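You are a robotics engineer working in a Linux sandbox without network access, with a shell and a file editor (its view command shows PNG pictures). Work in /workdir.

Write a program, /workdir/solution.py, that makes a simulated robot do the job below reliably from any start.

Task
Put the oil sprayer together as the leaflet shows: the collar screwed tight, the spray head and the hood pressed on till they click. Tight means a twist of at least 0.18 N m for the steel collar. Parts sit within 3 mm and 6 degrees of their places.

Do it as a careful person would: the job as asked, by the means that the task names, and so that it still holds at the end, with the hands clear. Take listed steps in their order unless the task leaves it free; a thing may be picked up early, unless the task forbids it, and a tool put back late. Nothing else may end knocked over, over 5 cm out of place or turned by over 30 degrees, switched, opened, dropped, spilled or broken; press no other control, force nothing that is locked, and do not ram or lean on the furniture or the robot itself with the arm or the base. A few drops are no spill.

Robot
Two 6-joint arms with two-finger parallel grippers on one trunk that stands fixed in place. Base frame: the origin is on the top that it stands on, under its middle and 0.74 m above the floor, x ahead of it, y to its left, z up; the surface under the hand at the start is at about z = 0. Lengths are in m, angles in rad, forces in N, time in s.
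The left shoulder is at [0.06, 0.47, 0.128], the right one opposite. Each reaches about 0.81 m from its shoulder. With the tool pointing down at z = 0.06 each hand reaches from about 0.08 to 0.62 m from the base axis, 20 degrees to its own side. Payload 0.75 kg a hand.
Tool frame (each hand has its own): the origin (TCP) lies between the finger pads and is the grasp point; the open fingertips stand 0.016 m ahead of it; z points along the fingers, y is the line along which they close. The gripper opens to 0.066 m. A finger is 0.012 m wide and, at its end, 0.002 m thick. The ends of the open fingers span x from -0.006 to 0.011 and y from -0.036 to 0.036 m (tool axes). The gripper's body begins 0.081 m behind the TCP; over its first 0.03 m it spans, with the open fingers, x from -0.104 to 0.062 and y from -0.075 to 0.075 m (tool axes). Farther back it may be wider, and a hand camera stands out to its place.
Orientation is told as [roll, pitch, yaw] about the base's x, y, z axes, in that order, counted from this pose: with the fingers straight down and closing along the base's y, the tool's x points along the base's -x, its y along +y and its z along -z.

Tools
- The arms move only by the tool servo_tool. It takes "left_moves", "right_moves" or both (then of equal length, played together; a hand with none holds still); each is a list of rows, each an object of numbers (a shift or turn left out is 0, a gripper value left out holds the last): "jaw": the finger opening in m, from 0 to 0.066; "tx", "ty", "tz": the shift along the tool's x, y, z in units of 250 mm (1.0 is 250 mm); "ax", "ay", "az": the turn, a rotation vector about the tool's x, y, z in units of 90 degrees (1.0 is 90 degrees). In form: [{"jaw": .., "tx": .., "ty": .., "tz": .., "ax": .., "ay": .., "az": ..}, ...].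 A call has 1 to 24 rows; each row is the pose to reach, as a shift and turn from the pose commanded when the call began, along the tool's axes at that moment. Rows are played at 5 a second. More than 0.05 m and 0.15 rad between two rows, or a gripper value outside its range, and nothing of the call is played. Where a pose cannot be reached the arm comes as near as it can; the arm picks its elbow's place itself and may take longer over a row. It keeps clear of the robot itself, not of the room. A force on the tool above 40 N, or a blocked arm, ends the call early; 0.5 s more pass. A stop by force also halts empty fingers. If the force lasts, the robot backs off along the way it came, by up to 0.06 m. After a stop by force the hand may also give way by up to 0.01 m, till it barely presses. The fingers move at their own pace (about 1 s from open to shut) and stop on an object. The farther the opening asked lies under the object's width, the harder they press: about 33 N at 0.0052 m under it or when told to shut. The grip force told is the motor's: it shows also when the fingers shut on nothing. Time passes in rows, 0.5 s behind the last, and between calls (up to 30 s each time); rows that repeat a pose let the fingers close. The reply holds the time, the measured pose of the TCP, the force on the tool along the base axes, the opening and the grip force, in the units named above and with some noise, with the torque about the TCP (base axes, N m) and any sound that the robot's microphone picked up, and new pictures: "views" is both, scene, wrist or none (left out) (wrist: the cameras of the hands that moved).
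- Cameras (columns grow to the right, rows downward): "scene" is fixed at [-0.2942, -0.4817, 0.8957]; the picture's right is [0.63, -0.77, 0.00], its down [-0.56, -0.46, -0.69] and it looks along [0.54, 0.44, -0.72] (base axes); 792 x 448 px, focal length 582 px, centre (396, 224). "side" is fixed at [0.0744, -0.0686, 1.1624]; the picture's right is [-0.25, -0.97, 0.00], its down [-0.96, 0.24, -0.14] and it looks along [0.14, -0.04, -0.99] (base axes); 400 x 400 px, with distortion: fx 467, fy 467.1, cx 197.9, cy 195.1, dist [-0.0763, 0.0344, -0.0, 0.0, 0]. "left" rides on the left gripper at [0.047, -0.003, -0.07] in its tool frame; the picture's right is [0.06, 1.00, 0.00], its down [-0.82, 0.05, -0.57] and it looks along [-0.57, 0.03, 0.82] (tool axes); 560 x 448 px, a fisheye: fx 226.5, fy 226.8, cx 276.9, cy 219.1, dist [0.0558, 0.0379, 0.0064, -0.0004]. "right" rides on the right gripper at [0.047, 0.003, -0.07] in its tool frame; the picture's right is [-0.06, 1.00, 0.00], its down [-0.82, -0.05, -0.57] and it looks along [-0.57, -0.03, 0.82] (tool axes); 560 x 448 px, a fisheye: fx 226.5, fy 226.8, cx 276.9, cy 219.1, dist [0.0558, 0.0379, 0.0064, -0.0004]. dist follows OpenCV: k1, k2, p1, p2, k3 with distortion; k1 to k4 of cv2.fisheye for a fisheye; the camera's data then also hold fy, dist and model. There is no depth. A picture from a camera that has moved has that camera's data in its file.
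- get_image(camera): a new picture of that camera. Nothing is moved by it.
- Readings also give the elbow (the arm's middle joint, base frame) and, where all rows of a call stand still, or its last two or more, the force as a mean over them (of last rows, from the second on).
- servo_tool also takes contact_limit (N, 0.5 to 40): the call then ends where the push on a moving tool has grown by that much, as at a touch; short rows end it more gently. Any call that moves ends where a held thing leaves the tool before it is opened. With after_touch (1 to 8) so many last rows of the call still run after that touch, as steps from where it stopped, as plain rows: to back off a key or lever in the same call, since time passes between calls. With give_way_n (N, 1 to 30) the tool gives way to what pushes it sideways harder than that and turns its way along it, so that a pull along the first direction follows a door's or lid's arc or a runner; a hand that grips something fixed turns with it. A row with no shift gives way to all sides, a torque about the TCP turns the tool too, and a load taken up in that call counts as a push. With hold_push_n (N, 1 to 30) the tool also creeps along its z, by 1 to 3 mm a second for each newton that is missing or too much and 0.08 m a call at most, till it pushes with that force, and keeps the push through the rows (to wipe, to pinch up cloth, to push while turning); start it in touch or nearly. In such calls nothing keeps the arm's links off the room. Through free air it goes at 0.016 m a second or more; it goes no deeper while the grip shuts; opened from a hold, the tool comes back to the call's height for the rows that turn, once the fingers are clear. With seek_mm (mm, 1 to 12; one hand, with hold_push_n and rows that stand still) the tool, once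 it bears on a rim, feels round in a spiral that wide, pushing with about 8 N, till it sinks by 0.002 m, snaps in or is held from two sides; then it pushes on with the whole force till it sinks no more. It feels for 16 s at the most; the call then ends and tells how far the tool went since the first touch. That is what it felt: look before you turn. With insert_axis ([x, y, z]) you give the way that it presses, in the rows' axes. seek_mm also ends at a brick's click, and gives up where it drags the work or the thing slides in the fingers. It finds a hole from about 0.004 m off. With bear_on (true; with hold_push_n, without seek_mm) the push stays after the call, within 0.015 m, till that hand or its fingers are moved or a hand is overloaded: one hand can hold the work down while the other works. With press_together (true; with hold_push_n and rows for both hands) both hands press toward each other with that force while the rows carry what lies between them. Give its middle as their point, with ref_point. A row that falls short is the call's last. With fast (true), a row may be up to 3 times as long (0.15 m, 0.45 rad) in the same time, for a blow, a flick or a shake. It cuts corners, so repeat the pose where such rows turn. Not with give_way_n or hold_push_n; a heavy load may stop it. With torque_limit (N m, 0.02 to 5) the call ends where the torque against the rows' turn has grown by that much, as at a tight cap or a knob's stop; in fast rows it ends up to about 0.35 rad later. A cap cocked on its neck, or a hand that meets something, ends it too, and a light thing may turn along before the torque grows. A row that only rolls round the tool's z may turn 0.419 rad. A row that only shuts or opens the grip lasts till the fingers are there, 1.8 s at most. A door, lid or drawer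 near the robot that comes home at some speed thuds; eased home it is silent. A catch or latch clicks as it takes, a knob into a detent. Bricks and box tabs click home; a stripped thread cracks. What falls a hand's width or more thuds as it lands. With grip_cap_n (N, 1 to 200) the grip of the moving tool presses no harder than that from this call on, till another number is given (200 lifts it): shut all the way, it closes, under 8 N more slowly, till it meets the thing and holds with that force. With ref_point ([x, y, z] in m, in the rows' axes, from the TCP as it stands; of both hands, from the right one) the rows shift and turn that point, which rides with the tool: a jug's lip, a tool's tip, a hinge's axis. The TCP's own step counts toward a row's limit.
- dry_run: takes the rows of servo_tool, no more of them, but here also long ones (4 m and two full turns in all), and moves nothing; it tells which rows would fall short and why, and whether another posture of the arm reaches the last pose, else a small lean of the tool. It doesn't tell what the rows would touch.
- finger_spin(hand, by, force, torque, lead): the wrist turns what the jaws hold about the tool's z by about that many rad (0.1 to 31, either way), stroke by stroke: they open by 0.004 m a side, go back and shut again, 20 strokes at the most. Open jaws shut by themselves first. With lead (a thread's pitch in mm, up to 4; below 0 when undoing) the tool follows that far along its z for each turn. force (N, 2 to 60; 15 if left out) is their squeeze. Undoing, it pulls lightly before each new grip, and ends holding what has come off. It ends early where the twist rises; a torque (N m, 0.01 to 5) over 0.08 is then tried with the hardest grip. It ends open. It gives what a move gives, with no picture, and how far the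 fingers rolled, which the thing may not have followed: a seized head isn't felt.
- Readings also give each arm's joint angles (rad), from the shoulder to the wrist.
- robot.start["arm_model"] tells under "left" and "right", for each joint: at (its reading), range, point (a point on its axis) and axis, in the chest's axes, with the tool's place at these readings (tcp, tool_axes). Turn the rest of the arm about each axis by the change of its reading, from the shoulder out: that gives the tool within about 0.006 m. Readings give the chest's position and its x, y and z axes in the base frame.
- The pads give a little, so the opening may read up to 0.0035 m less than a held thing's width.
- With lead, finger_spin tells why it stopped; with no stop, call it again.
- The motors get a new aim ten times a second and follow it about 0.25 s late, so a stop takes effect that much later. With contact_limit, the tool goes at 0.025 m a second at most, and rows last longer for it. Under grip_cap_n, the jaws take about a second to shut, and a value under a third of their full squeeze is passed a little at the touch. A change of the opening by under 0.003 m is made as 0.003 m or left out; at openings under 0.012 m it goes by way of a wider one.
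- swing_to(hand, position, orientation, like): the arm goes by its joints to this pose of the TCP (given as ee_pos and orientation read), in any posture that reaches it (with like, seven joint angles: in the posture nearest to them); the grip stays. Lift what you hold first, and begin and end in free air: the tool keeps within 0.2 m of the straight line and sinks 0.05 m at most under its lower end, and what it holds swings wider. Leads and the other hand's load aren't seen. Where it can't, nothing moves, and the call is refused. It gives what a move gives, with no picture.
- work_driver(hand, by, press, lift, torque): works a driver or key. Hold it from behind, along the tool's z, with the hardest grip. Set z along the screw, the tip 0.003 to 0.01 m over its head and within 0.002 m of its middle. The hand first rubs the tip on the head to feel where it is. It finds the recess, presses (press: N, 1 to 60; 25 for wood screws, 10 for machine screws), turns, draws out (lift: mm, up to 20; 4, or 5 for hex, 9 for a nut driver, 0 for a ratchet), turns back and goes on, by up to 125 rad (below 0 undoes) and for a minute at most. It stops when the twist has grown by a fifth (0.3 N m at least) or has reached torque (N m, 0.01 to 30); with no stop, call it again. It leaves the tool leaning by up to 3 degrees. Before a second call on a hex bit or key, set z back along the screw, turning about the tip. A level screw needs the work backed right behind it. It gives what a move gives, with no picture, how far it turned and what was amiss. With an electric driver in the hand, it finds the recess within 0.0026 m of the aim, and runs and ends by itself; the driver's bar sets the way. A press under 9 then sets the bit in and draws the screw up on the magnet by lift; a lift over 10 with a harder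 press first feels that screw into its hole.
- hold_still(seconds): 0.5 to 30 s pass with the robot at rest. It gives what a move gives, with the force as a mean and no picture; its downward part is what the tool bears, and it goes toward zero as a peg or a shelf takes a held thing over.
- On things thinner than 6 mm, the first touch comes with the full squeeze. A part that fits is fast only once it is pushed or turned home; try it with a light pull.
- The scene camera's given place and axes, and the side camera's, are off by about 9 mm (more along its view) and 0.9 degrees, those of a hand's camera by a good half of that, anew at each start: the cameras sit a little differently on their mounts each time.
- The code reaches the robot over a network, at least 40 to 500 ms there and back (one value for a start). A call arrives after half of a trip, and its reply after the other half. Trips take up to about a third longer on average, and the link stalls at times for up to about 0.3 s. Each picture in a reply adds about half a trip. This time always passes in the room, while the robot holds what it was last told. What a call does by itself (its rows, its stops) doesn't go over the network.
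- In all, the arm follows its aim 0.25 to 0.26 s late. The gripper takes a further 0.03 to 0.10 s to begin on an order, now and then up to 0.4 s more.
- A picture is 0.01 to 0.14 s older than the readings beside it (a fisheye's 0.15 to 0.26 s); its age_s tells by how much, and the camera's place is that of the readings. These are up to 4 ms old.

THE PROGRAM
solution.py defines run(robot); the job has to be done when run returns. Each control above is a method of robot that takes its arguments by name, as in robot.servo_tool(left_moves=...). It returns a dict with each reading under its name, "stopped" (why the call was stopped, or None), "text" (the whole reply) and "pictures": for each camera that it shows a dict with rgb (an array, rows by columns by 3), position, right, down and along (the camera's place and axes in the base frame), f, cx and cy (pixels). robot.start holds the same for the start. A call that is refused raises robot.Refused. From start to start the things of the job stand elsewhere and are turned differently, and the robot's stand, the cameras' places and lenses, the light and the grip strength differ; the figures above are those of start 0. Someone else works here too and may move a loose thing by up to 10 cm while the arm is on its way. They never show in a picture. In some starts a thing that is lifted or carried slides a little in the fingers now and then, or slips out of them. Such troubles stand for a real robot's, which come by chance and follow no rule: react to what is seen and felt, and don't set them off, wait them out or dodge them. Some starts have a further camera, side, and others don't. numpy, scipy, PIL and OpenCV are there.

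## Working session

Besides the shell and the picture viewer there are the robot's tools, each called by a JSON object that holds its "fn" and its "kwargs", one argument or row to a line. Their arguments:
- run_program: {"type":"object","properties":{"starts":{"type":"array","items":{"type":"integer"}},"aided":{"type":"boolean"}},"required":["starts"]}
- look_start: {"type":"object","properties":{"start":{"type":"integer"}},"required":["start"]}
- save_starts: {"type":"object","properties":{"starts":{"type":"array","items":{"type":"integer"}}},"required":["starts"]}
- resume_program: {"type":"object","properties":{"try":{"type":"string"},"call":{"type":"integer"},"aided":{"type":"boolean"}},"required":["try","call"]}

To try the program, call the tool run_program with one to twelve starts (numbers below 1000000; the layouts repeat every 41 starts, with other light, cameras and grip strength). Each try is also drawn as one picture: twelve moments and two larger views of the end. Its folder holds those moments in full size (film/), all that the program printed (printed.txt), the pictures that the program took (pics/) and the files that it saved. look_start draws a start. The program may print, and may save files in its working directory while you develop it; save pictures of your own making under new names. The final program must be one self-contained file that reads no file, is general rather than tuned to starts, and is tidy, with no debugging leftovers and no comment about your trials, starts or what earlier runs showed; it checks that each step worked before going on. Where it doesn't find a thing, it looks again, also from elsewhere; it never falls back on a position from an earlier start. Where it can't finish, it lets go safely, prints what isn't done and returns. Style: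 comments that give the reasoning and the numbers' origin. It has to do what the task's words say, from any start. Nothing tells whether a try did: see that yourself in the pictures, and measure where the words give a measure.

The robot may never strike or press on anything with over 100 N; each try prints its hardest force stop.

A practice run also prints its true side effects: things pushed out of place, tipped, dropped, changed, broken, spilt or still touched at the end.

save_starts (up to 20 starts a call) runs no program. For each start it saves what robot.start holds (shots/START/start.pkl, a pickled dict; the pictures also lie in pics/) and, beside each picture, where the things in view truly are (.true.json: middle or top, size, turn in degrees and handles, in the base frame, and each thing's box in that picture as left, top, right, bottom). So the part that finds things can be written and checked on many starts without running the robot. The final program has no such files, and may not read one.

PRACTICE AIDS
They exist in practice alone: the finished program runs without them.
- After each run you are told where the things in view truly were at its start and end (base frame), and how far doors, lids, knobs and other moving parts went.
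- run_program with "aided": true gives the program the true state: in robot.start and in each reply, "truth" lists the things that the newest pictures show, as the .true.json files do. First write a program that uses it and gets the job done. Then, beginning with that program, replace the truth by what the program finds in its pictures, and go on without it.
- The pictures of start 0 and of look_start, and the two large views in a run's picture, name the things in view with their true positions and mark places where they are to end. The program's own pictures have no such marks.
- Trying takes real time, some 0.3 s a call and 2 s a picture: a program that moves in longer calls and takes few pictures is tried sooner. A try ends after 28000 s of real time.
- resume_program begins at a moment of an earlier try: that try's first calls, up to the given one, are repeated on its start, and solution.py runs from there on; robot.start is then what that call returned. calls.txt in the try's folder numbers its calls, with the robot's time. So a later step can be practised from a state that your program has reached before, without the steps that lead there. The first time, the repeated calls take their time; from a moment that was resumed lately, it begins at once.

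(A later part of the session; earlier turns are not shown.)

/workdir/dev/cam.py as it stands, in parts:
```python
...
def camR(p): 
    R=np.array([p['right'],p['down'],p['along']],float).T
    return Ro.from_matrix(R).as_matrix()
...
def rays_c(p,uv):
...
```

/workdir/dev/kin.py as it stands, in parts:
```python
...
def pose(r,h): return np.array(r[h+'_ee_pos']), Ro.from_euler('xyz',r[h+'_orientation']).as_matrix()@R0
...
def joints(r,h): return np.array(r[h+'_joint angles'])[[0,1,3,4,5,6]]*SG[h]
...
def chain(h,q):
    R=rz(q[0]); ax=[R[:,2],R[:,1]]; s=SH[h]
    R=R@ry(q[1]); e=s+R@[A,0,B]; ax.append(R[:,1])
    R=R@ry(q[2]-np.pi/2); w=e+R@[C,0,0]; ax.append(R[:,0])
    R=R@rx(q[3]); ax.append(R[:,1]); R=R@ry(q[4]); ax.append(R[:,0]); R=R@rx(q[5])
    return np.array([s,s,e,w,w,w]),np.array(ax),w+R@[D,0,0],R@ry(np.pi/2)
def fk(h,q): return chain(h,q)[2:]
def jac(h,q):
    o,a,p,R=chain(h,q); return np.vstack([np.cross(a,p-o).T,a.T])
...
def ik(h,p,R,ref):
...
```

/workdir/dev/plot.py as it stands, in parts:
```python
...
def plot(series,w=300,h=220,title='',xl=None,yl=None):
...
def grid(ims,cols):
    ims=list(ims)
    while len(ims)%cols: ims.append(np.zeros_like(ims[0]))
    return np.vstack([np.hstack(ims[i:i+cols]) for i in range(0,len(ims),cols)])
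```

View /workdir/v.png

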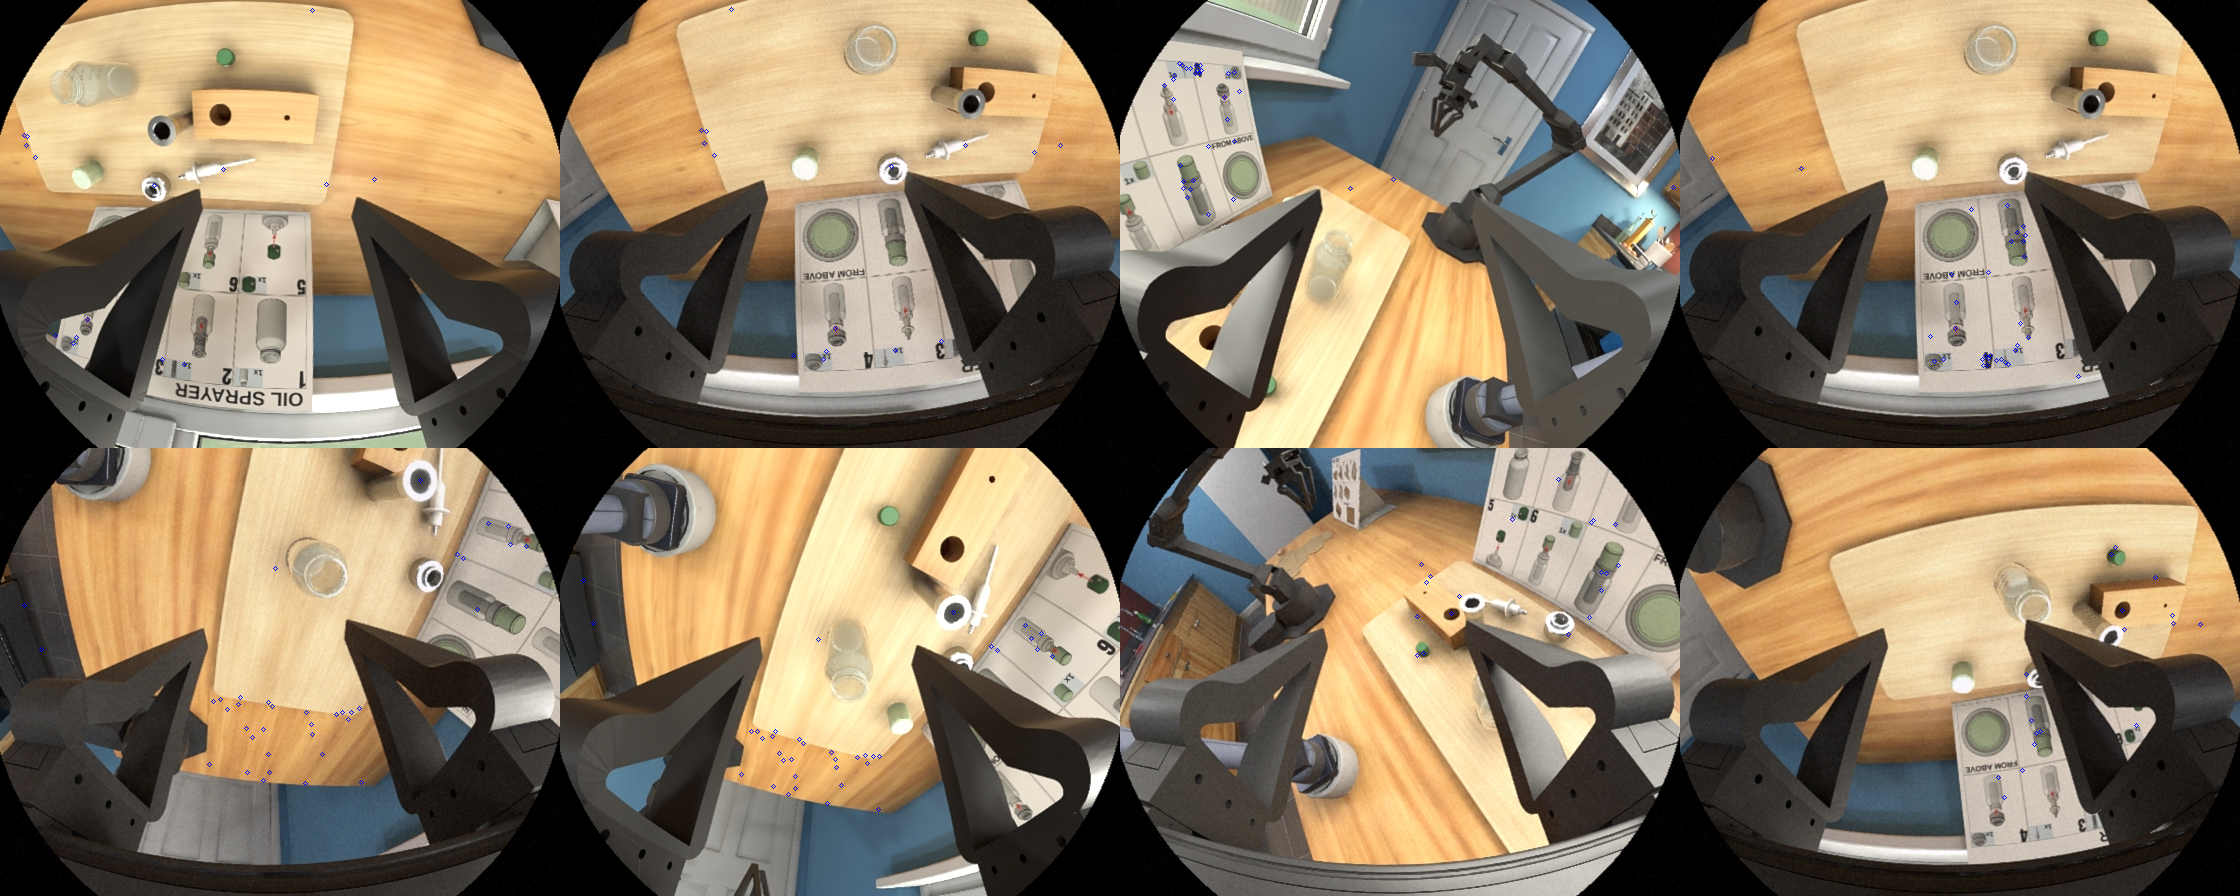

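```bash
cd /workdir; cat > dev/sfm1.py <<'E'
import sys,pickle,cv2,time; sys.path.insert(0,'/workdir/dev')
from kin import *; from cam import *
from scipy.optimize import least_squares
from scipy.sparse import coo_matrix
from scipy.sparse.csgraph import connected_components
np.set_printoptions(precision=2,suppress=True,linewidth=170)
V,M=pickle.load(open(sys.argv[1],'rb'))
rv=lambda w:Ro.from_rotvec(w).as_matrix()
MT={}
for h in('left','right'):
    Z=[v for v in V if v['h']==h and v['tag']!='start']
    MT[h]=(np.mean([v['pose'][1].T@(v['position']-v['pose'][0]) for v in Z],0),Ro.from_matrix([v['pose'][1].T@camR(v) for v in Z]).mean().as_matrix())
def cams(x):
    C=[];R=[]
    for v in V:
        y=x[:12] if v['h']=='left' else x[12:24]
        p,Q=fk(v['h'],v['q']+y[:6]); c,W=MT[v['h']]
        C.append(p+Q@(c+y[6:9])); R.append(Q@rv(y[9:12])@W)
    return np.array(C),np.array(R)
I=np.concatenate([np.full(len(m[2]),m[0]) for m in M]);J=np.concatenate([np.full(len(m[2]),m[1]) for m in M])
ra=np.concatenate([V[m[0]]['ray'][m[2]] for m in M]);rb=np.concatenate([V[m[1]]['ray'][m[3]] for m in M])
def epi(C,R):
    a=np.einsum('nij,nj->ni',R[I],ra);b=np.einsum('nij,nj->ni',R[J],rb);t=C[I]-C[J]
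    na=np.cross(t,a);nb=np.cross(t,b)
    return 226*(na*b).sum(1)/np.sqrt((na*na).sum(1)+(nb*nb).sum(1)+1e-6)
sig=np.array(([0.04]*6+[0.005]*3+[0.01]*3)*2)
x=np.zeros(24)
for sc in(8,2,1):
    def f(x):
        e=epi(*cams(x)); return np.r_[sc*np.sign(e)*np.sqrt(np.log1p((e/sc)**2)),3*x/sig]
    x=least_squares(f,x,x_scale=sig).x; e=epi(*cams(x)); print(sc,np.median(abs(e)),np.mean(abs(e)<2))
print(x.reshape(2,12)*1000)
C,R=cams(x); ok=abs(e)<4
off=np.cumsum([0]+[len(v['uv']) for v in V])
A=np.concatenate([off[m[0]]+m[2] for m in M])[ok];B=np.concatenate([off[m[1]]+m[3] for m in M])[ok]
n,lab=connected_components(coo_matrix((np.ones(len(A)),(A,B)),shape=(off[-1],)*2),directed=False)
cnt=np.bincount(lab); o=np.nonzero(cnt[lab]>=3)[0]; tr=np.unique(lab[o],return_inverse=True)[1]; ci=np.searchsorted(off,o,'right')-1
ray=np.concatenate([v['ray'] for v in V])[o]; N=tr.max()+1
def tri(C,R,w):
    d=np.einsum('nij,nj->ni',R[ci],ray); P=(np.eye(3)-d[:,:,None]*d[:,None])*w[:,None,None]
    H=np.zeros((N,3,3));g=np.zeros((N,3));np.add.at(H,tr,P);np.add.at(g,tr,np.einsum('nij,nj->ni',P,C[ci]))
    return np.linalg.solve(H+1e-9*np.eye(3),g[...,None])[...,0],d
w=np.ones(len(o))
for k in range(6):
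    X,d=tri(C,R,w); u=X[tr]-C[ci]; l=np.linalg.norm(u,axis=1); e=226*np.linalg.norm(u/l[:,None]-d,axis=1); w=1/l**2/(1+(e/2)**2)
print(N,len(o),np.median(e),np.mean(e<2))
C0,Rr0=C.copy(),R.copy(); nv=len(V); D_=np.zeros((nv,6))
sk=lambda v:np.cross(v[:,None,:],-np.eye(3))
for it in range(15):
    d=np.einsum('nij,nj->ni',R[ci],ray);u=X[tr]-C[ci]; l=np.linalg.norm(u,axis=1); u/=l[:,None]
    r=226*(u-d); e=np.linalg.norm(r,axis=1); w=1/(1+(e/0.7)**2)**2/0.4**2
    Jx=226*(np.eye(3)-u[:,:,None]*u[:,None])/l[:,None,None]; Jc=np.concatenate([-Jx,226*sk(d)],2)
    Hx=np.zeros((N,3,3));np.add.at(Hx,tr,w[:,None,None]*Jx.transpose(0,2,1)@Jx);Hx+=np.eye(3)*100
    gx=np.zeros((N,3));np.add.at(gx,tr,w[:,None]*np.einsum('nij,ni->nj',Jx,r))
    W=np.zeros((N,nv,6,3));np.add.at(W,(tr,ci),w[:,None,None]*Jc.transpose(0,2,1)@Jx);W=W.reshape(N,nv*6,3)
    Hc=np.zeros((nv,6,6));np.add.at(Hc,ci,w[:,None,None]*Jc.transpose(0,2,1)@Jc);gc=np.zeros((nv,6));np.add.at(gc,ci,w[:,None]*np.einsum('nij,ni->nj',Jc,r))
    pr=1/np.array([0.003]*3+[0.02]*3)**2
    from scipy.linalg import block_diag
    H=block_diag(*(Hc+np.diag(pr))); g=(gc+pr*D_).ravel(); Hi=np.linalg.inv(Hx); WH=W@Hi
    S=H-WH.transpose(1,0,2).reshape(nv*6,-1)@W.transpose(1,0,2).reshape(nv*6,-1).T
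    dc=-np.linalg.solve(S,g-np.einsum('nij,nj->i',WH,gx)); X-=np.einsum('nij,nj->ni',Hi,gx+np.einsum('nij,i->nj',W,dc))
    dc=dc.reshape(nv,6);D_+=dc;C=C+dc[:,:3];R=rv(dc[:,3:])@R
print(np.median(e),np.mean(e<1))
sd=np.sqrt(np.diag(np.linalg.inv(S))).reshape(nv,6)
good=np.bincount(tr,e<1)>=3
if len(sys.argv)>3:
  for k,v in sorted(enumerate(V),key=lambda z:z[1]['h']): print(v['h'][0],np.sum((ci==k)&(e<1)),v['q'],D_[k]*1000,(np.linalg.lstsq(jac(v['h'],v['q']),np.r_[D_[k,:3]+np.cross(D_[k,3:],v['pose'][0]-C[k]),D_[k,3:]],rcond=0.02)[0]*1000).astype(int))
print('rms',D_.std(0)*1000)
pickle.dump((V,C,R,X[good],x,MT,S),open(sys.argv[2],'wb'))
E
time python3 dev/sfm1.py dev/m8.pkl dev/p8.pkl v
```

```text
8 0.38459159401084164 0.9385320177204994
2 0.354528289529353 0.9328433346757954
1 0.32566786154684224 0.9217680225533629
[[  7.44   2.78  -0.09 -26.88 -18.17  -3.3    4.63  -0.28   4.34   0.51   6.11  -0.21]
 [ 11.86  -1.52   2.03 -28.49 -16.14  49.73   1.48   0.81  -7.88  -6.2   10.94   2.97]]
1992 10756 0.582307958426028 0.8236333209371514
0.2599031643364288 0.7772406098921533
l 283 [-0.89  0.2   1.19  0.    1.76 -0.88] [ 0.3  -0.28  0.29  0.36  0.06 -0.71] [ 0  2 -3  0  2  0]
l 208 [-1.07  0.09  1.58 -0.    1.51 -0.01] [-0.11 -0.5  -0.07  2.31 -1.98 -0.64] [-1  1 -1  2  1 -1]
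l 224 [-0.81 -0.5   2.13  0.01  1.52  0.01] [ 0.38 -0.25  0.16 -0.53 -0.94 -1.46] [ 0  1 -1  0  0  1]
l 251 [-0.94 -0.11  1.64  0.    1.91  0.  ] [-0.08 -0.8  -0.16  2.27 -1.15 -1.94] [-2  2 -1  1  0  0]
l 147 [-1.11  0.2   1.27  0.    1.98  1.19] [-1.03 -0.16 -0.03  3.4  -3.07 -1.1 ] [-3  0  2  3  0 -2]
l 307 [-1.11  0.02  1.49  0.    1.66 -1.19] [-0.05  0.13 -0.4   0.97 -2.05 -1.2 ] [ 0  0  1  2 -1  0]
l 111 [-1.16  0.14  1.41  0.    1.6   2.39] [-0.74  0.   -0.18  2.92 -3.99 -0.9 ] [-3  0  1  4  0 -2]
l 232 [-1.16  0.15  1.4   0.    1.6  -2.4 ] [-0.61  0.02 -0.74  1.63 -4.68 -1.16] [-2  0  3  4 -2 -1]
l 247 [-1.24  0.54  0.81  0.    1.81 -0.  ] [-0.05 -0.37 -0.98  3.08 -2.24 -1.02] [-1  2  0  3  0  0]
l 175 [-1.21  0.54  0.94  0.    1.51 -0.  ] [-0.55 -0.51 -0.83  2.55 -3.36 -0.32] [-2  1  0  4  0 -1]
l 251 [-1.21  0.35  1.15  0.    1.67 -0.  ] [-0.33 -0.45 -0.72  3.1  -2.05 -0.59] [-1  2  0  2  0 -1]
l 269 [-1.21 -0.17  1.88  0.    0.96 -0.  ] [-0.75  0.1  -0.54  3.09 -4.91 -1.18] [-4  0  2  8  0 -5]
l 228 [-1.42 -0.08  1.77  0.45  1.21 -1.12] [-0.54 -0.04 -0.6   3.03 -2.37 -1.8 ] [-2  1  0  2  1  0]
l 169 [-1.01 -0.07  1.76 -0.44  1.22  1.11] [-0.48 -0.69 -0.94  1.17 -3.92 -0.12] [-3  0  1  4 -5 -2]
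l 180 [-1.21 -0.17  1.87  0.    0.97  2.79] [-1.17  0.47 -0.25  2.19 -5.38  0.16] [-4 -2  3  9 -1 -7]
l 338 [-1.22 -0.42  2.34  0.11  0.04  2.69] [ 2.02  1.81 -0.19  1.35 -2.85 -2.19] [ 0 -3  4  1  0  1]
l 277 [-1.25 -0.2   2.39 -0.   -0.63  2.81] [ -2.24   0.01  -0.98   1.14  -4.06 -15.52] [  0   0   5  27  -4 -17]
l 251 [-1.25 -0.19  2.4   0.01 -0.64 -2.8 ] [-0.21  0.84 -0.58  4.13 -5.49  1.66] [ 0 -2  3 -1  1  7]
l 383 [-1.21 -0.39  2.22 -0.01  0.34 -2.79] [ -3.54  -0.06  -1.05   0.46  -1.76 -14.91] [ -5  -2   5 -19  -3  25]
l 244 [-1.17 -0.03  1.53  0.    1.65 -1.51] [-0.05  0.43 -0.63  0.98 -2.43 -1.62] [ 0 -1  3  2 -1  1]
l 267 [-0.95 -0.08  1.62  0.    1.91 -0.  ] [-0.32 -0.7  -0.21  2.22 -1.07 -0.38] [-2  1  0  1  0 -2]
r 113 [ 0.91  0.33  1.01 -0.    1.82  0.9 ] [ 0.89 -0.62  0.74  2.32  5.46 -2.23] [-4  1 -3  5  3  0]
r 145 [ 1.07  0.08  1.58 -0.    1.5  -0.  ] [ 0.05  0.34  0.21  3.26  2.41 -2.28] [-1  0 -1  3  0  0]
r 116 [ 0.81 -0.5   2.12 -0.    1.52 -0.01] [-0.74 -0.02  0.02  3.22  1.72  0.05] [ 0 -2  1  3  0  0]
r 159 [ 0.94 -0.11  1.64 -0.    1.91 -0.  ] [-0.47  0.27 -0.23  1.2   0.34 -1.92] [ 0  0  1  1 -1  3]
r 96 [ 1.11  0.19  1.27 -0.    1.98 -1.2 ] [ 0.82  0.15  0.48  1.39  3.14 -2.33] [-2  2 -5  3  3  0]
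r 173 [ 1.11  0.02  1.49 -0.    1.66  1.2 ] [ 1.45  0.27  1.65  1.11  5.71 -1.12] [-5  3 -9  5  6 -3]
r 28 [ 1.16  0.14  1.41 -0.01  1.6  -2.39] [ 0.89  0.08  0.61  4.14  2.68 -2.32] [-3  0 -3  4  0  0]
r 127 [ 1.16  0.14  1.4  -0.    1.6   2.39] [ 1.07  0.51  0.8   1.94  4.21 -1.11] [-3  3 -6  4  3 -2]
r 156 [ 1.24  0.53  0.82 -0.    1.8   0.  ] [ 0.19 -0.38  0.57  2.59  2.14 -3.35] [-1 -2  1  2 -1  2]
r 138 [ 1.21  0.53  0.94 -0.    1.5  -0.  ] [ 0.62 -0.88  0.35  2.22  1.65 -1.45] [-2 -3  4  2 -2  0]
r 178 [ 1.21  0.34  1.16 -0.01  1.67  0.  ] [ 0.06  0.41  0.53  2.65  0.97 -2.32] [ 0  0 -3  1  0  1]
r 169 [ 1.21 -0.17  1.87 -0.    0.96 -0.  ] [-0.02  0.15  0.17  3.96  1.72 -1.26] [-1  0  0  3 -2  0]
r 177 [ 1.42 -0.08  1.77 -0.45  1.21  1.11] [ 0.82  0.06  0.34  5.74  3.29 -1.02] [-3 -1  0  4 -5 -1]
r 150 [ 1.01 -0.08  1.76  0.44  1.22 -1.11] [ 0.72 -0.27  0.18  2.88  2.32 -1.51] [-3  0  0  4  0 -2]
r 104 [ 1.21 -0.17  1.88  0.    0.96 -2.8 ] [ 0.99  0.33  1.01  2.78  3.42 -0.78] [-3  1 -4  6  1 -4]
r 268 [ 1.21 -0.43  2.34  0.02  0.05 -2.83] [ 1.39 -0.41  0.13  2.65  1.79 -0.93] [ 0  0  0  1 -2  1]
r 265 [ 1.24 -0.2   2.4  -0.02 -0.63 -2.78] [-0.29  0.74  0.14  2.17  1.06 -2.27] [ 3  2 -2  9 -1 -6]
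r 184 [ 1.25 -0.2   2.41 -0.01 -0.63  2.8 ] [ 0.26  0.37 -0.39  3.86  2.33 -2.29] [ 1  3  0  6 -6 -1]
r 271 [ 1.21 -0.4   2.21 -0.    0.37  2.8 ] [ 0.32 -0.11  0.47  3.63  3.34 -1.33] [-1  0  0  6 -1 -2]
r 127 [ 1.16 -0.04  1.53 -0.    1.65  1.5 ] [ 1.38 -0.26  1.66  2.07  4.74 -1.63] [-5  1 -6  5  4 -3]
r 174 [ 0.94 -0.07  1.62 -0.    1.91  0.  ] [-0.25  0.35  0.24  0.92  1.8  -1.35] [ 0  0 -1  2  1  1]
rms [0.97 0.5  0.64 1.2  3.12 3.09]
real	0m9.161s
user	0m15.609s
sys	0m0.310s
```

```bash
cd /workdir; (python3 dev/sfm0.py runs/005_start0/log.pkl dev/m0.pkl >/dev/null; python3 dev/sfm1.py dev/m0.pkl dev/p0.pkl v|cut -c1-150) ; python3 dev/sfm0.py runs/005_start16/log.pkl dev/m16.pkl >/dev/null; python3 dev/sfm1.py dev/m16.pkl dev/p16.pkl v | awk '{print}' | sed -E 's/\] \[[^]]*\] \[/] [/'
```

```text
8 0.42795744096077565 0.8779687365057431
2 0.3934838744789485 0.8833232576215563
1 0.37172054733357573 0.8839709819500821
[[  30.39   -2.61   -8.25 -121.77  -23.79  -22.2     0.57    3.57    4.1    -2.79    0.49   -2.07]
 [ -14.49   -7.99    8.62    0.49   24.83  -53.13   -2.34    0.23    4.12   -2.65    1.22   -3.39]]
2084 11917 0.6672437424200569 0.7922295879835529
0.27251254838947747 0.775195099437778
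l 0 [ 0.   -0.06  1.54  0.    1.68  0.  ] [0. 0. 0. 0. 0. 0.] [0 0 0 0 0 0]
l 295 [-1.07  0.06  1.58  0.    1.5   0.  ] [-0.05  0.08  0.52 -0.04  0.03 -3.98] [ 0  0 -1  0  1  3]
l 177 [-0.83 -0.5   2.14  0.01  1.51 -0.01] [ 1.18 -1.65  0.45 -3.73  0.66 -3.29] [ 0  6 -5 -2 -2  3]
l 261 [-0.94 -0.1   1.64  0.01  1.9  -0.  ] [ 0.36 -1.02 -0.82 -2.62  0.92 -1.2 ] [ 0  2  0 -2 -3  0]
l 192 [-1.11  0.2   1.27  0.01  1.98  1.19] [-1.02 -0.17 -0.11 -0.22  0.82 -0.78] [-2 -1  1 -1  0 -1]
l 277 [-1.11  0.02  1.5   0.01  1.65 -1.2 ] [ 0.52  0.6   0.18 -1.12  0.56 -2.71] [2 0 0 0 0 4]
l 104 [-1.17  0.15  1.41  0.01  1.59  2.4 ] [-1.78  1.29  0.49 -1.18 -1.77 -1.46] [-3 -7  8  1 -3 -1]
l 209 [-1.17  0.16  1.41  0.01  1.59 -2.4 ] [-0.81  1.45  0.49 -1.21 -1.02 -2.65] [ 0 -6  6  0 -2  2]
l 242 [-1.24  0.54  0.82  0.01  1.79 -0.  ] [-1.03  1.54  0.63 -1.18  0.52  1.51] [ 0 -9 14  0 -5 -2]
l 202 [-1.21  0.54  0.94  0.01  1.5  -0.  ] [-1.46  0.9   1.49  0.22 -0.    1.39] [-2 -5  4  0  1 -3]
l 253 [-1.21  0.36  1.16  0.01  1.66 -0.  ] [-0.6   0.97  0.8  -0.33 -0.05 -0.44] [ 0 -4  4  0  0  0]
l 261 [-1.22 -0.16  1.88  0.02  0.95 -0.01] [ 0.17  0.17  1.    0.07  0.14 -3.94] [ 1  0 -2 -2  3  6]
l 274 [-1.42 -0.07  1.77  0.45  1.21 -1.11] [ 0.47  0.85  0.5   0.08 -0.64 -2.45] [ 1 -2  1  0  0  4]
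l 229 [-1.01 -0.06  1.76 -0.43  1.21  1.11] [-0.75  0.16  0.34 -1.25  0.24 -2.37] [-1 -2  1 -1  0  1]
l 186 [-1.21 -0.16  1.88  0.01  0.96  2.8 ] [-0.68  1.38  0.29 -1.59  0.39 -3.02] [ 0 -5  5 -3  0  4]
l 363 [-1.21 -0.41  2.35  0.12  0.04  2.69] [ 0.39  1.55  0.47 -2.93 -0.8  -5.68] [-4 -5  4  0 -2  0]
l 352 [-1.25 -0.18  2.4   0.   -0.64  2.81] [-1.07  1.33  0.03 -1.7  -1.78 -3.05] [ 0 -4  5  4 -3 -2]
l 377 [-1.25 -0.18  2.4   0.   -0.64 -2.79] [-0.61  1.57 -0.2  -1.14 -1.82 -1.57] [ 0 -4  6  3 -3 -1]
l 417 [-1.21 -0.38  2.22  0.01  0.34 -2.8 ] [-0.77  1.26 -0.46 -2.42 -2.45 -3.84] [ 0 -4  6 -9 -5 12]
l 139 [-1.17 -0.03  1.54  0.01  1.64 -1.51] [ 0.6   1.23  0.   -2.   -0.2  -2.05] [ 3 -3  4  0 -2  5]
l 254 [-0.96 -0.07  1.63  0.01  1.9  -0.01] [ 0.85 -1.05 -0.24 -2.93  1.68 -0.85] [ 1  3 -3 -2 -1  1]
r 19 [ 0.11 -0.28  1.74 -0.    1.69  0.11] [ 0.75  2.24 -1.02  5.49  6.33 -1.16] [4 5 0 6 0 6]
r 191 [ 1.07  0.05  1.61 -0.    1.49  0.  ] [-0.08 -0.57 -0.02 -1.87 -1.03 -0.09] [ 0 -1  1 -1  0  0]
r 167 [ 0.83 -0.49  2.14 -0.    1.52  0.01] [1.81 1.59 0.46 0.58 1.34 0.44] [-2  8 -7  1  0 -2]
r 225 [ 0.94 -0.09  1.65 -0.    1.9   0.  ] [ 0.4   0.43 -0.23 -0.92 -0.01  0.6 ] [ 0  2 -1  0  0  0]
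r 122 [ 1.11  0.21  1.27 -0.    1.98 -1.19] [-0.44 -0.2  -0.14 -3.92 -0.37  1.6 ] [ 1  0  1 -2  1  0]
r 263 [ 1.11  0.03  1.49 -0.01  1.66  1.2 ] [ 0.66 -1.36  0.28 -0.93  1.52  2.11] [-3 -2  1  0  1 -5]
r 57 [ 1.16  0.15  1.41 -0.01  1.59 -2.39] [-0.51 -0.38 -0.33 -2.45  0.59  1.1 ] [0 0 2 0 1 0]
r 157 [ 1.17  0.16  1.41 -0.01  1.59  2.4 ] [-0.38 -1.49 -0.17 -0.46  1.05  0.57] [ 0 -4  7  0 -1 -1]
r 204 [ 1.24  0.54  0.82 -0.01  1.8   0.  ] [-0.87 -2.84 -0.54 -1.39 -2.4   0.91] [  0 -16  30  -2 -13   0]
r 139 [ 1.21  0.54  0.95 -0.01  1.49  0.  ] [-0.68 -2.84  0.13 -1.61  0.59  1.48] [  0 -12  21   0  -6  -2]
r 210 [ 1.21  0.36  1.16 -0.01  1.66  0.  ] [-0.09 -1.89 -0.42 -0.63  0.1   0.15] [-1 -6 12  0 -4 -1]
r 236 [ 1.21 -0.16  1.88 -0.01  0.96 -0.  ] [ 0.35 -1.01 -0.21 -0.02 -0.36  0.16] [-2 -2  3  0  0 -2]
r 256 [ 1.41 -0.07  1.77 -0.45  1.21  1.11] [ 0.33 -1.15 -0.14  1.03 -2.38 -1.05] [ 0 -3  5 -2 -2  1]
r 138 [ 1.01 -0.07  1.77  0.44  1.2  -1.11] [ 0.64 -0.8   0.27 -0.77  1.35  5.91] [-3  0  0  2  5 -7]
r 127 [ 1.21 -0.16  1.88 -0.01  0.96 -2.79] [ 0.12 -0.66 -0.22 -0.82  1.79  0.61] [-1 -1  1  2  1 -3]
r 303 [ 1.2  -0.42  2.35 -0.09  0.04 -2.72] [-4.99  2.15 -0.8   0.16 -1.28  7.12] [ 7  1  1  0 -3  0]
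r 274 [ 1.24 -0.19  2.41  0.01 -0.63 -2.82] [  4.26  -1.51  -0.55  -3.2   -3.85 -31.82] [ -2   3  -1  50   0 -44]
r 290 [ 1.25 -0.18  2.41 -0.   -0.65  2.79] [ 0.42  0.21 -1.87 -0.76 -1.3  -1.22] [ 0  5  1  0 -7 -1]
r 332 [ 1.21 -0.39  2.22  0.01  0.34  2.78] [  3.31  -1.24  -0.03  -4.24  -5.29 -21.43] [ -1   0   0 -58   2  61]
r 211 [ 1.16 -0.03  1.54 -0.    1.64  1.5 ] [ 0.94 -1.24  0.21 -1.08  1.89  1.26] [-4 -1  1  1  1 -5]
r 253 [ 0.95 -0.06  1.62 -0.    1.91  0.01] [ 0.27  0.14 -0.41 -0.59 -0.21 -0.22] [0 1 0 0 0 0]
rms [1.35 1.3  0.57 1.6  1.8  6.15]
8 0.8101764980285032 0.7768650527230362
2 0.5550140862667636 0.825678290746811
1 0.49814196489864404 0.8250858970814738
[[ 26.13  -6.2   13.16 -43.69  26.66   7.81  -5.13   1.45   5.94  -9.13  -0.5    0.27]
 [  2.15  -7.31  16.21  37.71 -38.31  20.5    1.38  -0.48   3.78   3.4    1.73   1.39]]
2304 13106 0.8273255839953371 0.739203418281703
0.28234197751233475 0.7340149549824508
l 244 [-0.9   0.29  1.06 -0.    1.8  -0.9 ] [ 0 -3  7 -1 -3  1]
l 224 [-1.07  0.08  1.58 -0.    1.51 -0.  ] [ 0  1 -1  0  1  0]
l 172 [-0.82 -0.5   2.13  0.    1.52  0.01] [ 1  7 -6 -2  0  2]
l 269 [-0.94 -0.1   1.63 -0.    1.91  0.  ] [ 1  1  1  0 -3  2]
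l 188 [-1.1   0.19  1.27 -0.    1.98  1.2 ] [-2  0  0  1  0  0]
l 340 [-1.11  0.02  1.49  0.    1.66 -1.19] [ 2  0  1 -1  0  4]
l 148 [-1.16  0.14  1.4   0.    1.6   2.4 ] [-1 -2  3  0  0  0]
l 210 [-1.16  0.15  1.4   0.    1.6  -2.4 ] [ 0 -3  6  0 -1  0]
l 221 [-1.24  0.54  0.81 -0.    1.8  -0.  ] [ 0 -6 11  0 -4  0]
l 146 [-1.21  0.53  0.93  0.    1.51 -0.  ] [ 0 -4  8  0 -2  0]
l 232 [-1.21  0.35  1.15 -0.    1.67 -0.  ] [0 0 1 0 1 0]
l 212 [-1.21 -0.18  1.88  0.    0.96 -0.  ] [ 0  1 -3 -2  3  1]
l 228 [-1.42 -0.08  1.76  0.44  1.22 -1.11] [ 0  0  0  1  2 -3]
l 152 [-1.01 -0.08  1.76 -0.44  1.21  1.1 ] [ 0  0  0 -1  1  1]
l 201 [-1.21 -0.17  1.88  0.    0.96  2.79] [ 0 -3  4 -2  0  2]
l 320 [-1.21 -0.43  2.34  0.07  0.05  2.73] [-6  0  2  4 -1  4]
l 22 [-1.25 -0.2   2.4  -0.02 -0.62  2.82] [ -10   -6   -6 -125   27  125]
l 253 [-1.25 -0.19  2.4   0.01 -0.64 -2.8 ] [ 3  0  2  7  0 -6]
l 331 [-1.21 -0.4   2.21  0.02  0.35 -2.81] [   0    0    4  117   -1 -119]
l 250 [-1.16 -0.04  1.54 -0.    1.65 -1.5 ] [ 3  0  1 -1  0  5]
l 269 [-0.94 -0.07  1.62 -0.    1.91 -0.01] [ 1  3 -3  0 -1  2]
r 156 [ 0.89  0.2   1.19 -0.    1.76  0.88] [-3  0  0  4  2 -4]
r 245 [ 1.07  0.09  1.58 -0.    1.51 -0.  ] [-2  2 -4  2  2  1]
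r 193 [ 0.82 -0.5   2.13 -0.    1.52 -0.  ] [ 3  5 -7  2  1  1]
r 252 [ 0.94 -0.1   1.63 -0.    1.91 -0.  ] [ 1  4 -4  3  2  3]
r 151 [ 1.11  0.2   1.27 -0.    1.98 -1.2 ] [3 0 0 1 1 4]
r 267 [1.11 0.02 1.49 0.   1.66 1.19] [-2  1 -2  1  1 -1]
r 111 [ 1.16  0.14  1.42 -0.    1.6  -2.39] [ 0 -8 10  0 -4  0]
r 191 [ 1.16  0.14  1.41 -0.    1.6   2.4 ] [-5 -6  8  3 -3 -5]
r 255 [ 1.24  0.52  0.84 -0.    1.79  0.  ] [ 0 -3  5  1  0  0]
r 219 [ 1.21  0.53  0.94 -0.    1.5  -0.  ] [ 0 -4  5  1  1  0]
r 255 [ 1.21  0.35  1.16 -0.01  1.66 -0.  ] [0 0 0 0 2 1]
r 248 [ 1.21 -0.17  1.88 -0.    0.96 -0.01] [ 2 -1 -2 -3  3  3]
r 256 [ 1.42 -0.08  1.77 -0.45  1.21  1.11] [ 1  3 -8  1  7  1]
r 167 [ 1.01 -0.08  1.76  0.43  1.22 -1.1 ] [ 1 -3  0  0  0  0]
r 183 [ 1.21 -0.17  1.87 -0.    0.96 -2.79] [ 1 -8  9 -3 -4  4]
r 353 [ 1.21 -0.42  2.34  0.    0.04 -2.81] [-1 -3  6  0 -6  0]
r 345 [ 1.24 -0.19  2.4  -0.03 -0.64 -2.78] [ 4  2  4 -3 -8  0]
r 328 [ 1.25 -0.19  2.4   0.   -0.64  2.8 ] [-1  3  4  8 -9 -9]
r 390 [ 1.21 -0.39  2.22 -0.    0.35  2.8 ] [ -1  -4   6  36  -4 -39]
r 174 [ 1.16 -0.04  1.53 -0.    1.65  1.5 ] [-5 -2  2  3 -1 -6]
r 249 [ 0.94 -0.07  1.62 -0.    1.91 -0.  ] [ 1  1 -2  3  1  3]
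rms [ 1.6   1.2   0.72  3.68  4.09 11.6 ]
```

```bash
cd /workdir; python3 - <<'E'
import sys,pickle; sys.path.insert(0,'dev')
from kin import *; from cam import *
np.set_printoptions(precision=3,suppress=True,linewidth=170)
for s,h in((16,'left'),(0,'right')):
    L=pickle.load(open(f'runs/005_start{s}/log.pkl','rb'))
    t=0
    for r in L:
        if r['tag']=='pic' and h in r['u'] and (abs(r['u'][h][4])<1 ) and abs(r['u'][h][5])>0.1:
            p=r['pictures'].get(h); P,R=pose(r,h)
            print(round(r['time_s']-t,1),joints(r,h),r['u'][h], (R.T@(p['position']-P)*1000,R.T@p['right']) if p else '', r['text'].split('chest axes')[1][55:])
        t=r['time_s']
E
```

```text
4.7 [-1.21  -0.173  1.878  0.005  0.96   2.793] [-1.209 -0.188  1.888  0.     0.941  2.8  ] (array([ 46.978,  -2.827, -69.691]), array([0.06 , 0.998, 0.001])) 
2.5 [-1.21  -0.431  2.344  0.072  0.051  2.733] [-1.209 -0.434  2.355  0.     0.021  2.8  ] (array([ 46.876,  -3.092, -70.032]), array([ 0.06 ,  0.998, -0.   ])) 
1.9 [-1.251 -0.199  2.398 -0.021 -0.625  2.819] [-1.249 -0.176  2.406 -0.    -0.658  2.8  ] (array([ 47.047,  -2.994, -70.069]), array([ 0.059,  0.998, -0.001])) 
4.7 [-1.251 -0.195  2.403 -0.    -0.635  0.269] [-1.249 -0.176  2.406  0.    -0.658  0.255]  
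4.7 [-1.248 -0.194  2.405  0.012 -0.641 -2.295] [-1.249 -0.176  2.406  0.    -0.658 -2.291]  
2.0 [-1.246 -0.194  2.405  0.012 -0.641 -2.801] [-1.249 -0.176  2.406  0.    -0.658 -2.8  ] (array([ 46.844,  -2.732, -70.19 ]), array([ 0.059,  0.998, -0.001])) 
2.3 [-1.215 -0.4    2.213  0.019  0.353 -2.817] [-1.209 -0.407  2.211 -0.     0.338 -2.8  ] (array([ 47.092,  -2.734, -69.957]), array([0.06 , 0.998, 0.   ])) 
5.2 [ 1.21  -0.159  1.88  -0.009  0.958 -2.793] [ 1.209 -0.188  1.888 -0.     0.941 -2.8  ] (array([ 47.424,   2.811, -69.802]), array([-0.062,  0.998,  0.001])) 
3.0 [ 1.204 -0.421  2.354 -0.056  0.04  -2.756] [ 1.209 -0.434  2.355 -0.     0.021 -2.8  ] (array([ 47.257,   2.627, -69.98 ]), array([-0.061,  0.998,  0.001])) 
2.4 [ 1.243 -0.19   2.407  0.007 -0.635 -2.813] [ 1.249 -0.176  2.406  0.    -0.658 -2.8  ] (array([ 47.051,   2.879, -69.783]), array([-0.062,  0.998, -0.001])) 
5.1 [ 1.25  -0.178  2.409  0.003 -0.646 -0.269] [ 1.249 -0.176  2.406 -0.    -0.658 -0.255]  
5.0 [ 1.248 -0.178  2.409  0.002 -0.644  2.276] [ 1.249 -0.176  2.406 -0.    -0.658  2.291]  
2.3 [ 1.248 -0.176  2.409  0.    -0.649  2.787] [ 1.249 -0.176  2.406 -0.    -0.658  2.8  ] (array([ 47.107,   2.478, -69.795]), array([-0.061,  0.998, -0.003])) 
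2.9 [ 1.206 -0.389  2.224  0.007  0.342  2.786] [ 1.209 -0.407  2.211  0.     0.338  2.8  ] (array([ 47.376,   2.499, -69.966]), array([-0.062,  0.998, -0.001])) 
```

```bash
cd /workdir; cat > dev/sfm2.py <<'E'
import sys,pickle,cv2,time; sys.path.insert(0,'/workdir/dev')
from kin import *; from cam import *
from scipy.optimize import least_squares
np.set_printoptions(precision=1,suppress=True,linewidth=190)
rv=lambda w:Ro.from_rotvec(w).as_matrix()
def grav(h,q):
    o,a,p,R=chain(h,q)
    m=[(1,0.8,(o[1]+o[2])/2+[0,0,0]),(2,0.75,o[2]+(o[3]-o[2])*0.55),(5,0.9,p+R@[-0.008,0,-0.115])]
    t=np.zeros(6)
    for j,M,c in m: t[:j+1]+=(np.cross(c-o[:j+1],[0,0,-9.81*M])*a[:j+1]).sum(1)
    return t
for s in(0,8,16):
    V,C,R,X,x0,MT,S=pickle.load(open(f'dev/p{s}.pkl','rb'))
    L=pickle.load(open(f'runs/005_start{s}/log.pkl','rb'))
    nv=len(V); S=S-np.diag(np.tile(1/np.array([0.003]*3+[0.02]*3)**2,nv))
    cov=np.linalg.inv(S+np.diag(np.tile(1/np.array([0.05]*3+[0.1]*3)**2,nv)))
    bad=[(abs(v['q'][4])<0.7 and not (v['q'][4]<-0.5 and v['q'][5]*(1 if v['h']=='left' else -1)<0)) or v['tag']=='start' for v in V]
    cov+=np.diag(np.concatenate([np.array([0.0002]*3+[0.0007]*3)**2+b for b in bad]))
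    Wh=np.linalg.inv(np.linalg.cholesky(cov))
    k=0
    for r in L:
        for c in r.get('pictures',{}):
            if c in('left','right'):
                v=V[k];k+=1; v['g']=grav(c,v['q']); v['e']=v['q']-r['u'][c] if 'u' in r else np.zeros(6); v['e'][[0,3,5]]*=0
    for name,use in(('off',[]),('sag',[12,13,14]),('sag+3,5',[12,13,14,15,16]),('sag+e',[12,13,14,17,18,19]),('sag+gain',[12,13,14,20,21,22,23,24,25]),('sag+len',[12,13,14,26,27,28])):
        sig=np.array([0.04]*6+[0.004]*3+[0.007]*3+[0.005,0.005,0.02,0.02,0.05]+[0.2]*3+[0.01]*6+[0.002]*3); msk=np.zeros(29);msk[:12]=1;msk[use]=1
        def res(x):
            o=[]
            for v,c1,R1 in zip(V,C,R):
                y=(x[:29] if v['h']=='left' else x[29:])*msk*sig
                dq=y[:6]+np.r_[0,y[12],y[13],y[15],y[14],y[16]]*v['g']+np.r_[0,y[17],y[18],0,y[19],0]*v['e']+y[20:26]*v['q']
                p,Q=fk(v['h'],v['q']+dq); c,W=MT[v['h']]
                o.append(np.r_[p+y[26:29]+Q@(c+y[6:9])-c1,Ro.from_matrix(Q@rv(y[9:12])@W@R1.T).as_rotvec()])
            return np.array(o)
        x=np.zeros(58)
        f=lambda x:np.r_[Wh@res(x).ravel(),x]
        for it in range(3):
            f0=f(x);J=np.array([(f(x+1e-3*e)-f0)/1e-3 for e in np.eye(58)]).T; x=x-np.linalg.lstsq(J,f0,rcond=None)[0]
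        print(s,name,int((f(x)**2).sum()),'/',6*(nv-sum(bad)))
        if name in('sag','sag+3,5'): print((x.reshape(2,29)*sig*1000)[:,msk>0])
E
python3 dev/sfm2.py
```

```text
0 off 528 / 204
0 sag 441 / 204
[[  29.2  -15.2   -0.9 -121.3  -21.8  -22.9    0.5    3.6    3.2   -2.2    0.4   -1.2    0.5   -0.5   -0.5]
 [ -14.   -16.9   11.8   -1.2   33.3  -54.7   -1.9    0.1    3.7   -2.8    0.8   -1.7    0.7   -1.2    2. ]]
0 sag+3,5 436 / 204
[[  29.   -14.9   -0.9 -121.3  -21.9  -23.     0.5    3.6    3.1   -2.2    0.5   -1.2    0.5   -0.6   -0.6   -2.3  -19.3]
 [ -13.9  -17.2   11.9   -1.2   33.5  -54.5   -1.9    0.1    3.6   -2.8    0.7   -1.7    0.7   -1.2    1.8    1.   -27.2]]
0 sag+e 438 / 204
0 sag+gain 298 / 204
0 sag+len 258 / 204Traceback (most recent call last):
  File "/workdir/dev/sfm2.py", line 19, in <module>
    Wh=np.linalg.inv(np.linalg.cholesky(cov))
                     ~~~~~~~~~~~~~~~~~~^^^^^
    r = gufunc(a, signature=signature)
    raise LinAlgError("Matrix is not positive definite")
numpy.linalg.LinAlgError: Matrix is not positive definite
```

```bash
cd /workdir; cat > dev/cal.py <<'E'
import sys,pickle,cv2,time; sys.path.insert(0,'/workdir/dev')
from kin import *; from cam import *
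np.set_printoptions(precision=1,suppress=True,linewidth=190)
rv=lambda w:cv2.Rodrigues(np.asarray(w,float))[0]
def grav(h,q):
    o,a,p,R=chain(h,q)
    t=np.zeros(6)
    for j,M,c in [(1,0.8,(o[1]+o[2])/2),(2,0.75,o[2]+(o[3]-o[2])*0.55),(5,0.9,p+R@[-0.008,0,-0.115])]: t[:j+1]+=(np.cross(c-o[:j+1],[0,0,-9.81*M])*a[:j+1]).sum(1)
    return t
def views(L):
    return [dict(p,h=c,q=ik(c,*pose(r,c),joints(r,c)),pose=pose(r,c),tag=r['tag'],u=r.get('u',{}).get(c)) for r in L for c,p in r.get('pictures',{}).items() if c in('left','right')]
def match(V):
    sift=cv2.SIFT_create(1500,contrastThreshold=0.01,enable_precise_upscale=True)
    for v in V:
        g=cv2.cvtColor(v['rgb'],cv2.COLOR_RGB2GRAY)
        k,d=sift.detectAndCompute(g,(cv2.blur(g,(9,9))>60).astype('u1'))
        v['uv']=np.array([x.pt for x in k]); v['d']=np.sqrt(d/d.sum(1,keepdims=True)); v['ray']=rays_c(v,v['uv']); v['g']=grav(v['h'],v['q']); v['sz']=np.array([x.size for x in k])
    M=[]
    for i,a in enumerate(V):
        for j,b in enumerate(V[:i]):
            S=a['d']@b['d'].T; n=S.argmax(1); s1=S.max(1); mut=S.argmax(0)[n]==np.arange(len(n)); S[np.arange(len(n)),n]=0
            ok=mut&((1-s1)<0.5*(1-S.max(1)))&(np.linalg.norm(a['uv']-b['uv'][n],axis=1)>12)
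            if np.linalg.norm(a['position']-b['position'])<0.03: continue
            M.append((np.full(ok.sum(),i),np.full(ok.sum(),j),a['ray'][ok],b['ray'][n[ok]],np.hypot(a['sz'][ok],b['sz'][n[ok]])))
    return [np.concatenate(z) for z in zip(*M)]
SIG=np.array([0.04]*6+[0.004]*3+[0.007]*3+[0.003,0.003,0.01]+[0.002]*3+[0.01]*6+[0.002]*3)
def mounts(V):
    MT={}
    for h in('left','right'):
        Z=[v for v in V if v['h']==h and v['tag']!='start']
        MT[h]=(np.mean([v['pose'][1].T@(v['position']-v['pose'][0]) for v in Z],0),Ro.from_matrix([v['pose'][1].T@camR(v) for v in Z]).mean().as_matrix())
    return MT
def tool(h,q,x,g=None):
    y=x.reshape(2,-1)[int(h=='right')]; g=grav(h,q) if g is None else g
    o,a,p,Q=chain(h,q+y[:6]+np.r_[0,y[12],y[13],0,y[14],0]*g+y[18:24]*(q-[0,0,1.5,0,1.5,0]))
    return p+y[15:18]+y[24]*(o[2]-o[1])/0.3+y[25]*(o[3]-o[2])/0.3+y[26]*np.r_[np.cos(q[0]),np.sin(q[0]),0],Q
def cams(V,MT,x):
    C=[];R=[]
    for v in V:
        y=x.reshape(2,-1)[int(v['h']=='right')]; p,Q=tool(v['h'],v['q'],x,v['g']); c,W=MT[v['h']]
        C.append(p+Q@(c+y[6:9])); R.append(Q@rv(y[9:12])@W)
    return np.array(C),np.array(R)
def calib(V,M,MT,use,x=None,scales=(16,8,4,2,1,1),plane=None):
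    I,J,ra,rb,sz=M; sig=np.tile(SIG*np.isin(np.arange(len(SIG)),list(range(12))+use),2); idx=np.nonzero(sig)[0]
    wt=1/np.sqrt(1+(sz/8)**2)
    def res(x):
        C,R=cams(V,MT,x)
        a=np.einsum('nij,nj->ni',R[I],ra);b=np.einsum('nij,nj->ni',R[J],rb);t=C[I]-C[J]
        na=np.cross(t,a);nb=np.cross(t,b)
        e=226*(na*b).sum(1)/np.sqrt((na*na).sum(1)+(nb*nb).sum(1)+1e-6)*wt
        if plane is None: return e
        k,z=plane; la=(z-C[I[k],2])/a[k,2]; lb=(z-C[J[k],2])/b[k,2]; d=(C[I[k]]+a[k]*la[:,None]-C[J[k]]-b[k]*lb[:,None])
        u=t[k,:2]/np.linalg.norm(t[k,:2],axis=1,keepdims=True)
        return np.r_[e,226*(d[:,:2]*u).sum(1)/np.hypot(la/a[k,2],lb/b[k,2])*wt[k]]
    x=np.zeros(len(sig)) if x is None else x*(sig>0)
    for sc in scales:
        e=res(x); Jm=np.array([(res(x+1e-3*sig*(np.arange(len(x))==i))-e)/1e-3 for i in idx]).T; d=np.zeros(len(idx))
        for it in range(8):
            w=1/(1+((e+Jm@d)/sc)**2)**2/max(sc,1)**2
            H=(Jm.T*w)@Jm+np.eye(len(idx)); d=-np.linalg.solve(H,(Jm.T*w)@e+x[idx]/sig[idx])
        x=x.copy(); x[idx]+=d*sig[idx]
    e=res(x); return x,e,np.sum(e*e/(1+e*e))+np.sum((x[idx]/sig[idx])**2)
def tri(V,M,MT,x):
    I,J,ra,rb,sz=M;C,R=cams(V,MT,x)
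    a=np.einsum('nij,nj->ni',R[I],ra);b=np.einsum('nij,nj->ni',R[J],rb);t=C[J]-C[I]; n=np.cross(a,b); nn=(n*n).sum(1)
    la=(np.cross(t,b)*n).sum(1)/nn; lb=(np.cross(t,a)*n).sum(1)/nn
    return (C[I]+a*la[:,None]+C[J]+b*lb[:,None])/2,np.sqrt(nn),la
if __name__=='__main__':
  from plot import *
  ims=[]
  for s in(0,8,16):
    L=pickle.load(open(f'runs/005_start{s}/log.pkl','rb'))
    V=[v for v in views(L) if not((abs(v['q'][4])<0.7 and not (v['q'][4]<-0.5 and v['q'][5]*(1 if v['h']=='left' else -1)<0)) or v['tag']=='start')]
    M=match(V);MT=mounts(V)
    x0,e,c=calib(V,M,MT,[]); print(s,len(e),np.mean(abs(e)<2),np.median(abs(e)),c)
    for name,use in(('off',[]),('sag',[12,13,14]),('base',[15,16,17]),('sag+base',[12,13,14,15,16,17]),('gain',list(range(18,24))),('len',[24,25,26]),('all',list(range(12,27)))):
        x,e,c=calib(V,M,MT,use,x0,(1,1,1)); print('  ',name,int(c),(x.reshape(2,-1)[:,use]*1000).ravel())
        if name in('off','sag','sag+base'):
            X,an,la=tri(V,M,MT,x); k=(abs(e)<1)&(an>0.25)&(la>0)&(abs(X[:,2])<0.025)&(abs(X[:,0]-0.2)<0.5)&(abs(X[:,1])<0.8)
            ims+=[plot([(X[k,1],X[k,2]*1000,0)],title=f'{s} {name} y',yl=(-25,25)),plot([(X[k,0],X[k,2]*1000,0)],title='x',yl=(-25,25))]
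  cv2.imwrite('v.png',grid(ims,6))
E
time python3 dev/cal.py
```

```text
0 16285 0.6956708627571385 0.40115783671686184 6287.657659785145
   off 6287 []
   sag 6234 [ 0.6 -1.4  1.   0.9 -1.   1.8]
   base 6191 [ 0.   3.1  0.9 -0.  -3.1 -0.9]
   sag+base 6188 [ 0.  -0.8  1.5  0.   2.8  1.1  0.2  0.3 -0.5 -0.  -2.8 -1.1]
   gain 6197 [-1.8 -4.7 -6.6  0.1 -2.  -0.3  0.2 -2.8 -6.3  3.6 -2.3 -0.2]
   len 6187 [-1.5 -1.  -0.9 -2.6 -1.3 -1.4]
   all 6156 [  1.8  -1.5   0.2   0.    1.    1.6  -2.5 -11.1  -0.6  -1.   -0.8  -0.2  -1.2  -0.9  -0.3  -0.7   0.7   1.6  -0.   -1.   -1.6   1.5   5.7   0.2   4.7   1.4  -0.3  -2.1   0.3  -1. ]
8 12951 0.6817234190410006 0.4015509873386583 5140.16054694301
   off 5140 []
   sag 5116 [ 0.  -1.6  3.3 -0.2 -1.  -4.7]
   base 5122 [ 0.   0.  -2.7 -0.  -0.   2.7]
   sag+base 5109 [ 0.1 -1.5  2.5  0.  -0.1 -1.8 -0.1 -1.  -3.3 -0.   0.1  1.8]
   gain 5108 [ 0.7  1.5  0.8 -0.8 -1.3 -0.2  5.8  4.5  4.2 -2.3  3.1  0.3]
   len 5132 [-1.4 -0.9 -0.7  1.7  1.2  0.5]
   all 5095 [ 0.3 -0.6 -1.7  0.1 -0.2 -2.   2.2 -0.7  0.9  0.  -1.3 -0.3 -0.3 -0.9 -0.  -0.6 -1.9  2.4 -0.1  0.2  2.   1.9  4.3  1.6 -3.3  2.7  0.3  1.   0.8 -0.7]
16 15715 0.7238307349665924 0.3889243955508221 5769.539750514476
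   off 5769 []
   sag 5736 [ 0.5 -0.2  1.   0.4 -2.4  0.7]
   base 5698 [ 0.1  2.3  0.8 -0.1 -2.3 -0.8]
   sag+base 5684 [-0.1  0.4  1.7  0.1  2.6  1.5 -0.2 -1.9 -0.6 -0.1 -2.6 -1.5]
   gain 5692 [ 0.6 -2.3 -4.5  1.2 -1.5 -0.6  4.6 -2.2 -3.7  0.8 -1.   0.1]
   len 5691 [-1.6 -2.8  1.1 -2.  -1.1  0.7]
   all 5658 [ 0.6  0.   1.1  0.1  0.8  2.   0.1 -3.1  1.  -0.2  0.  -0.4 -0.8 -1.6  1.1 -2.  -0.8  3.7 -0.1 -0.8 -2.   5.8 10.7 -0.3  0.7  1.9 -0.  -0.6 -0.1 -1.5]
real	0m32.845s
user	0m48.223s
sys	0m1.203s
```

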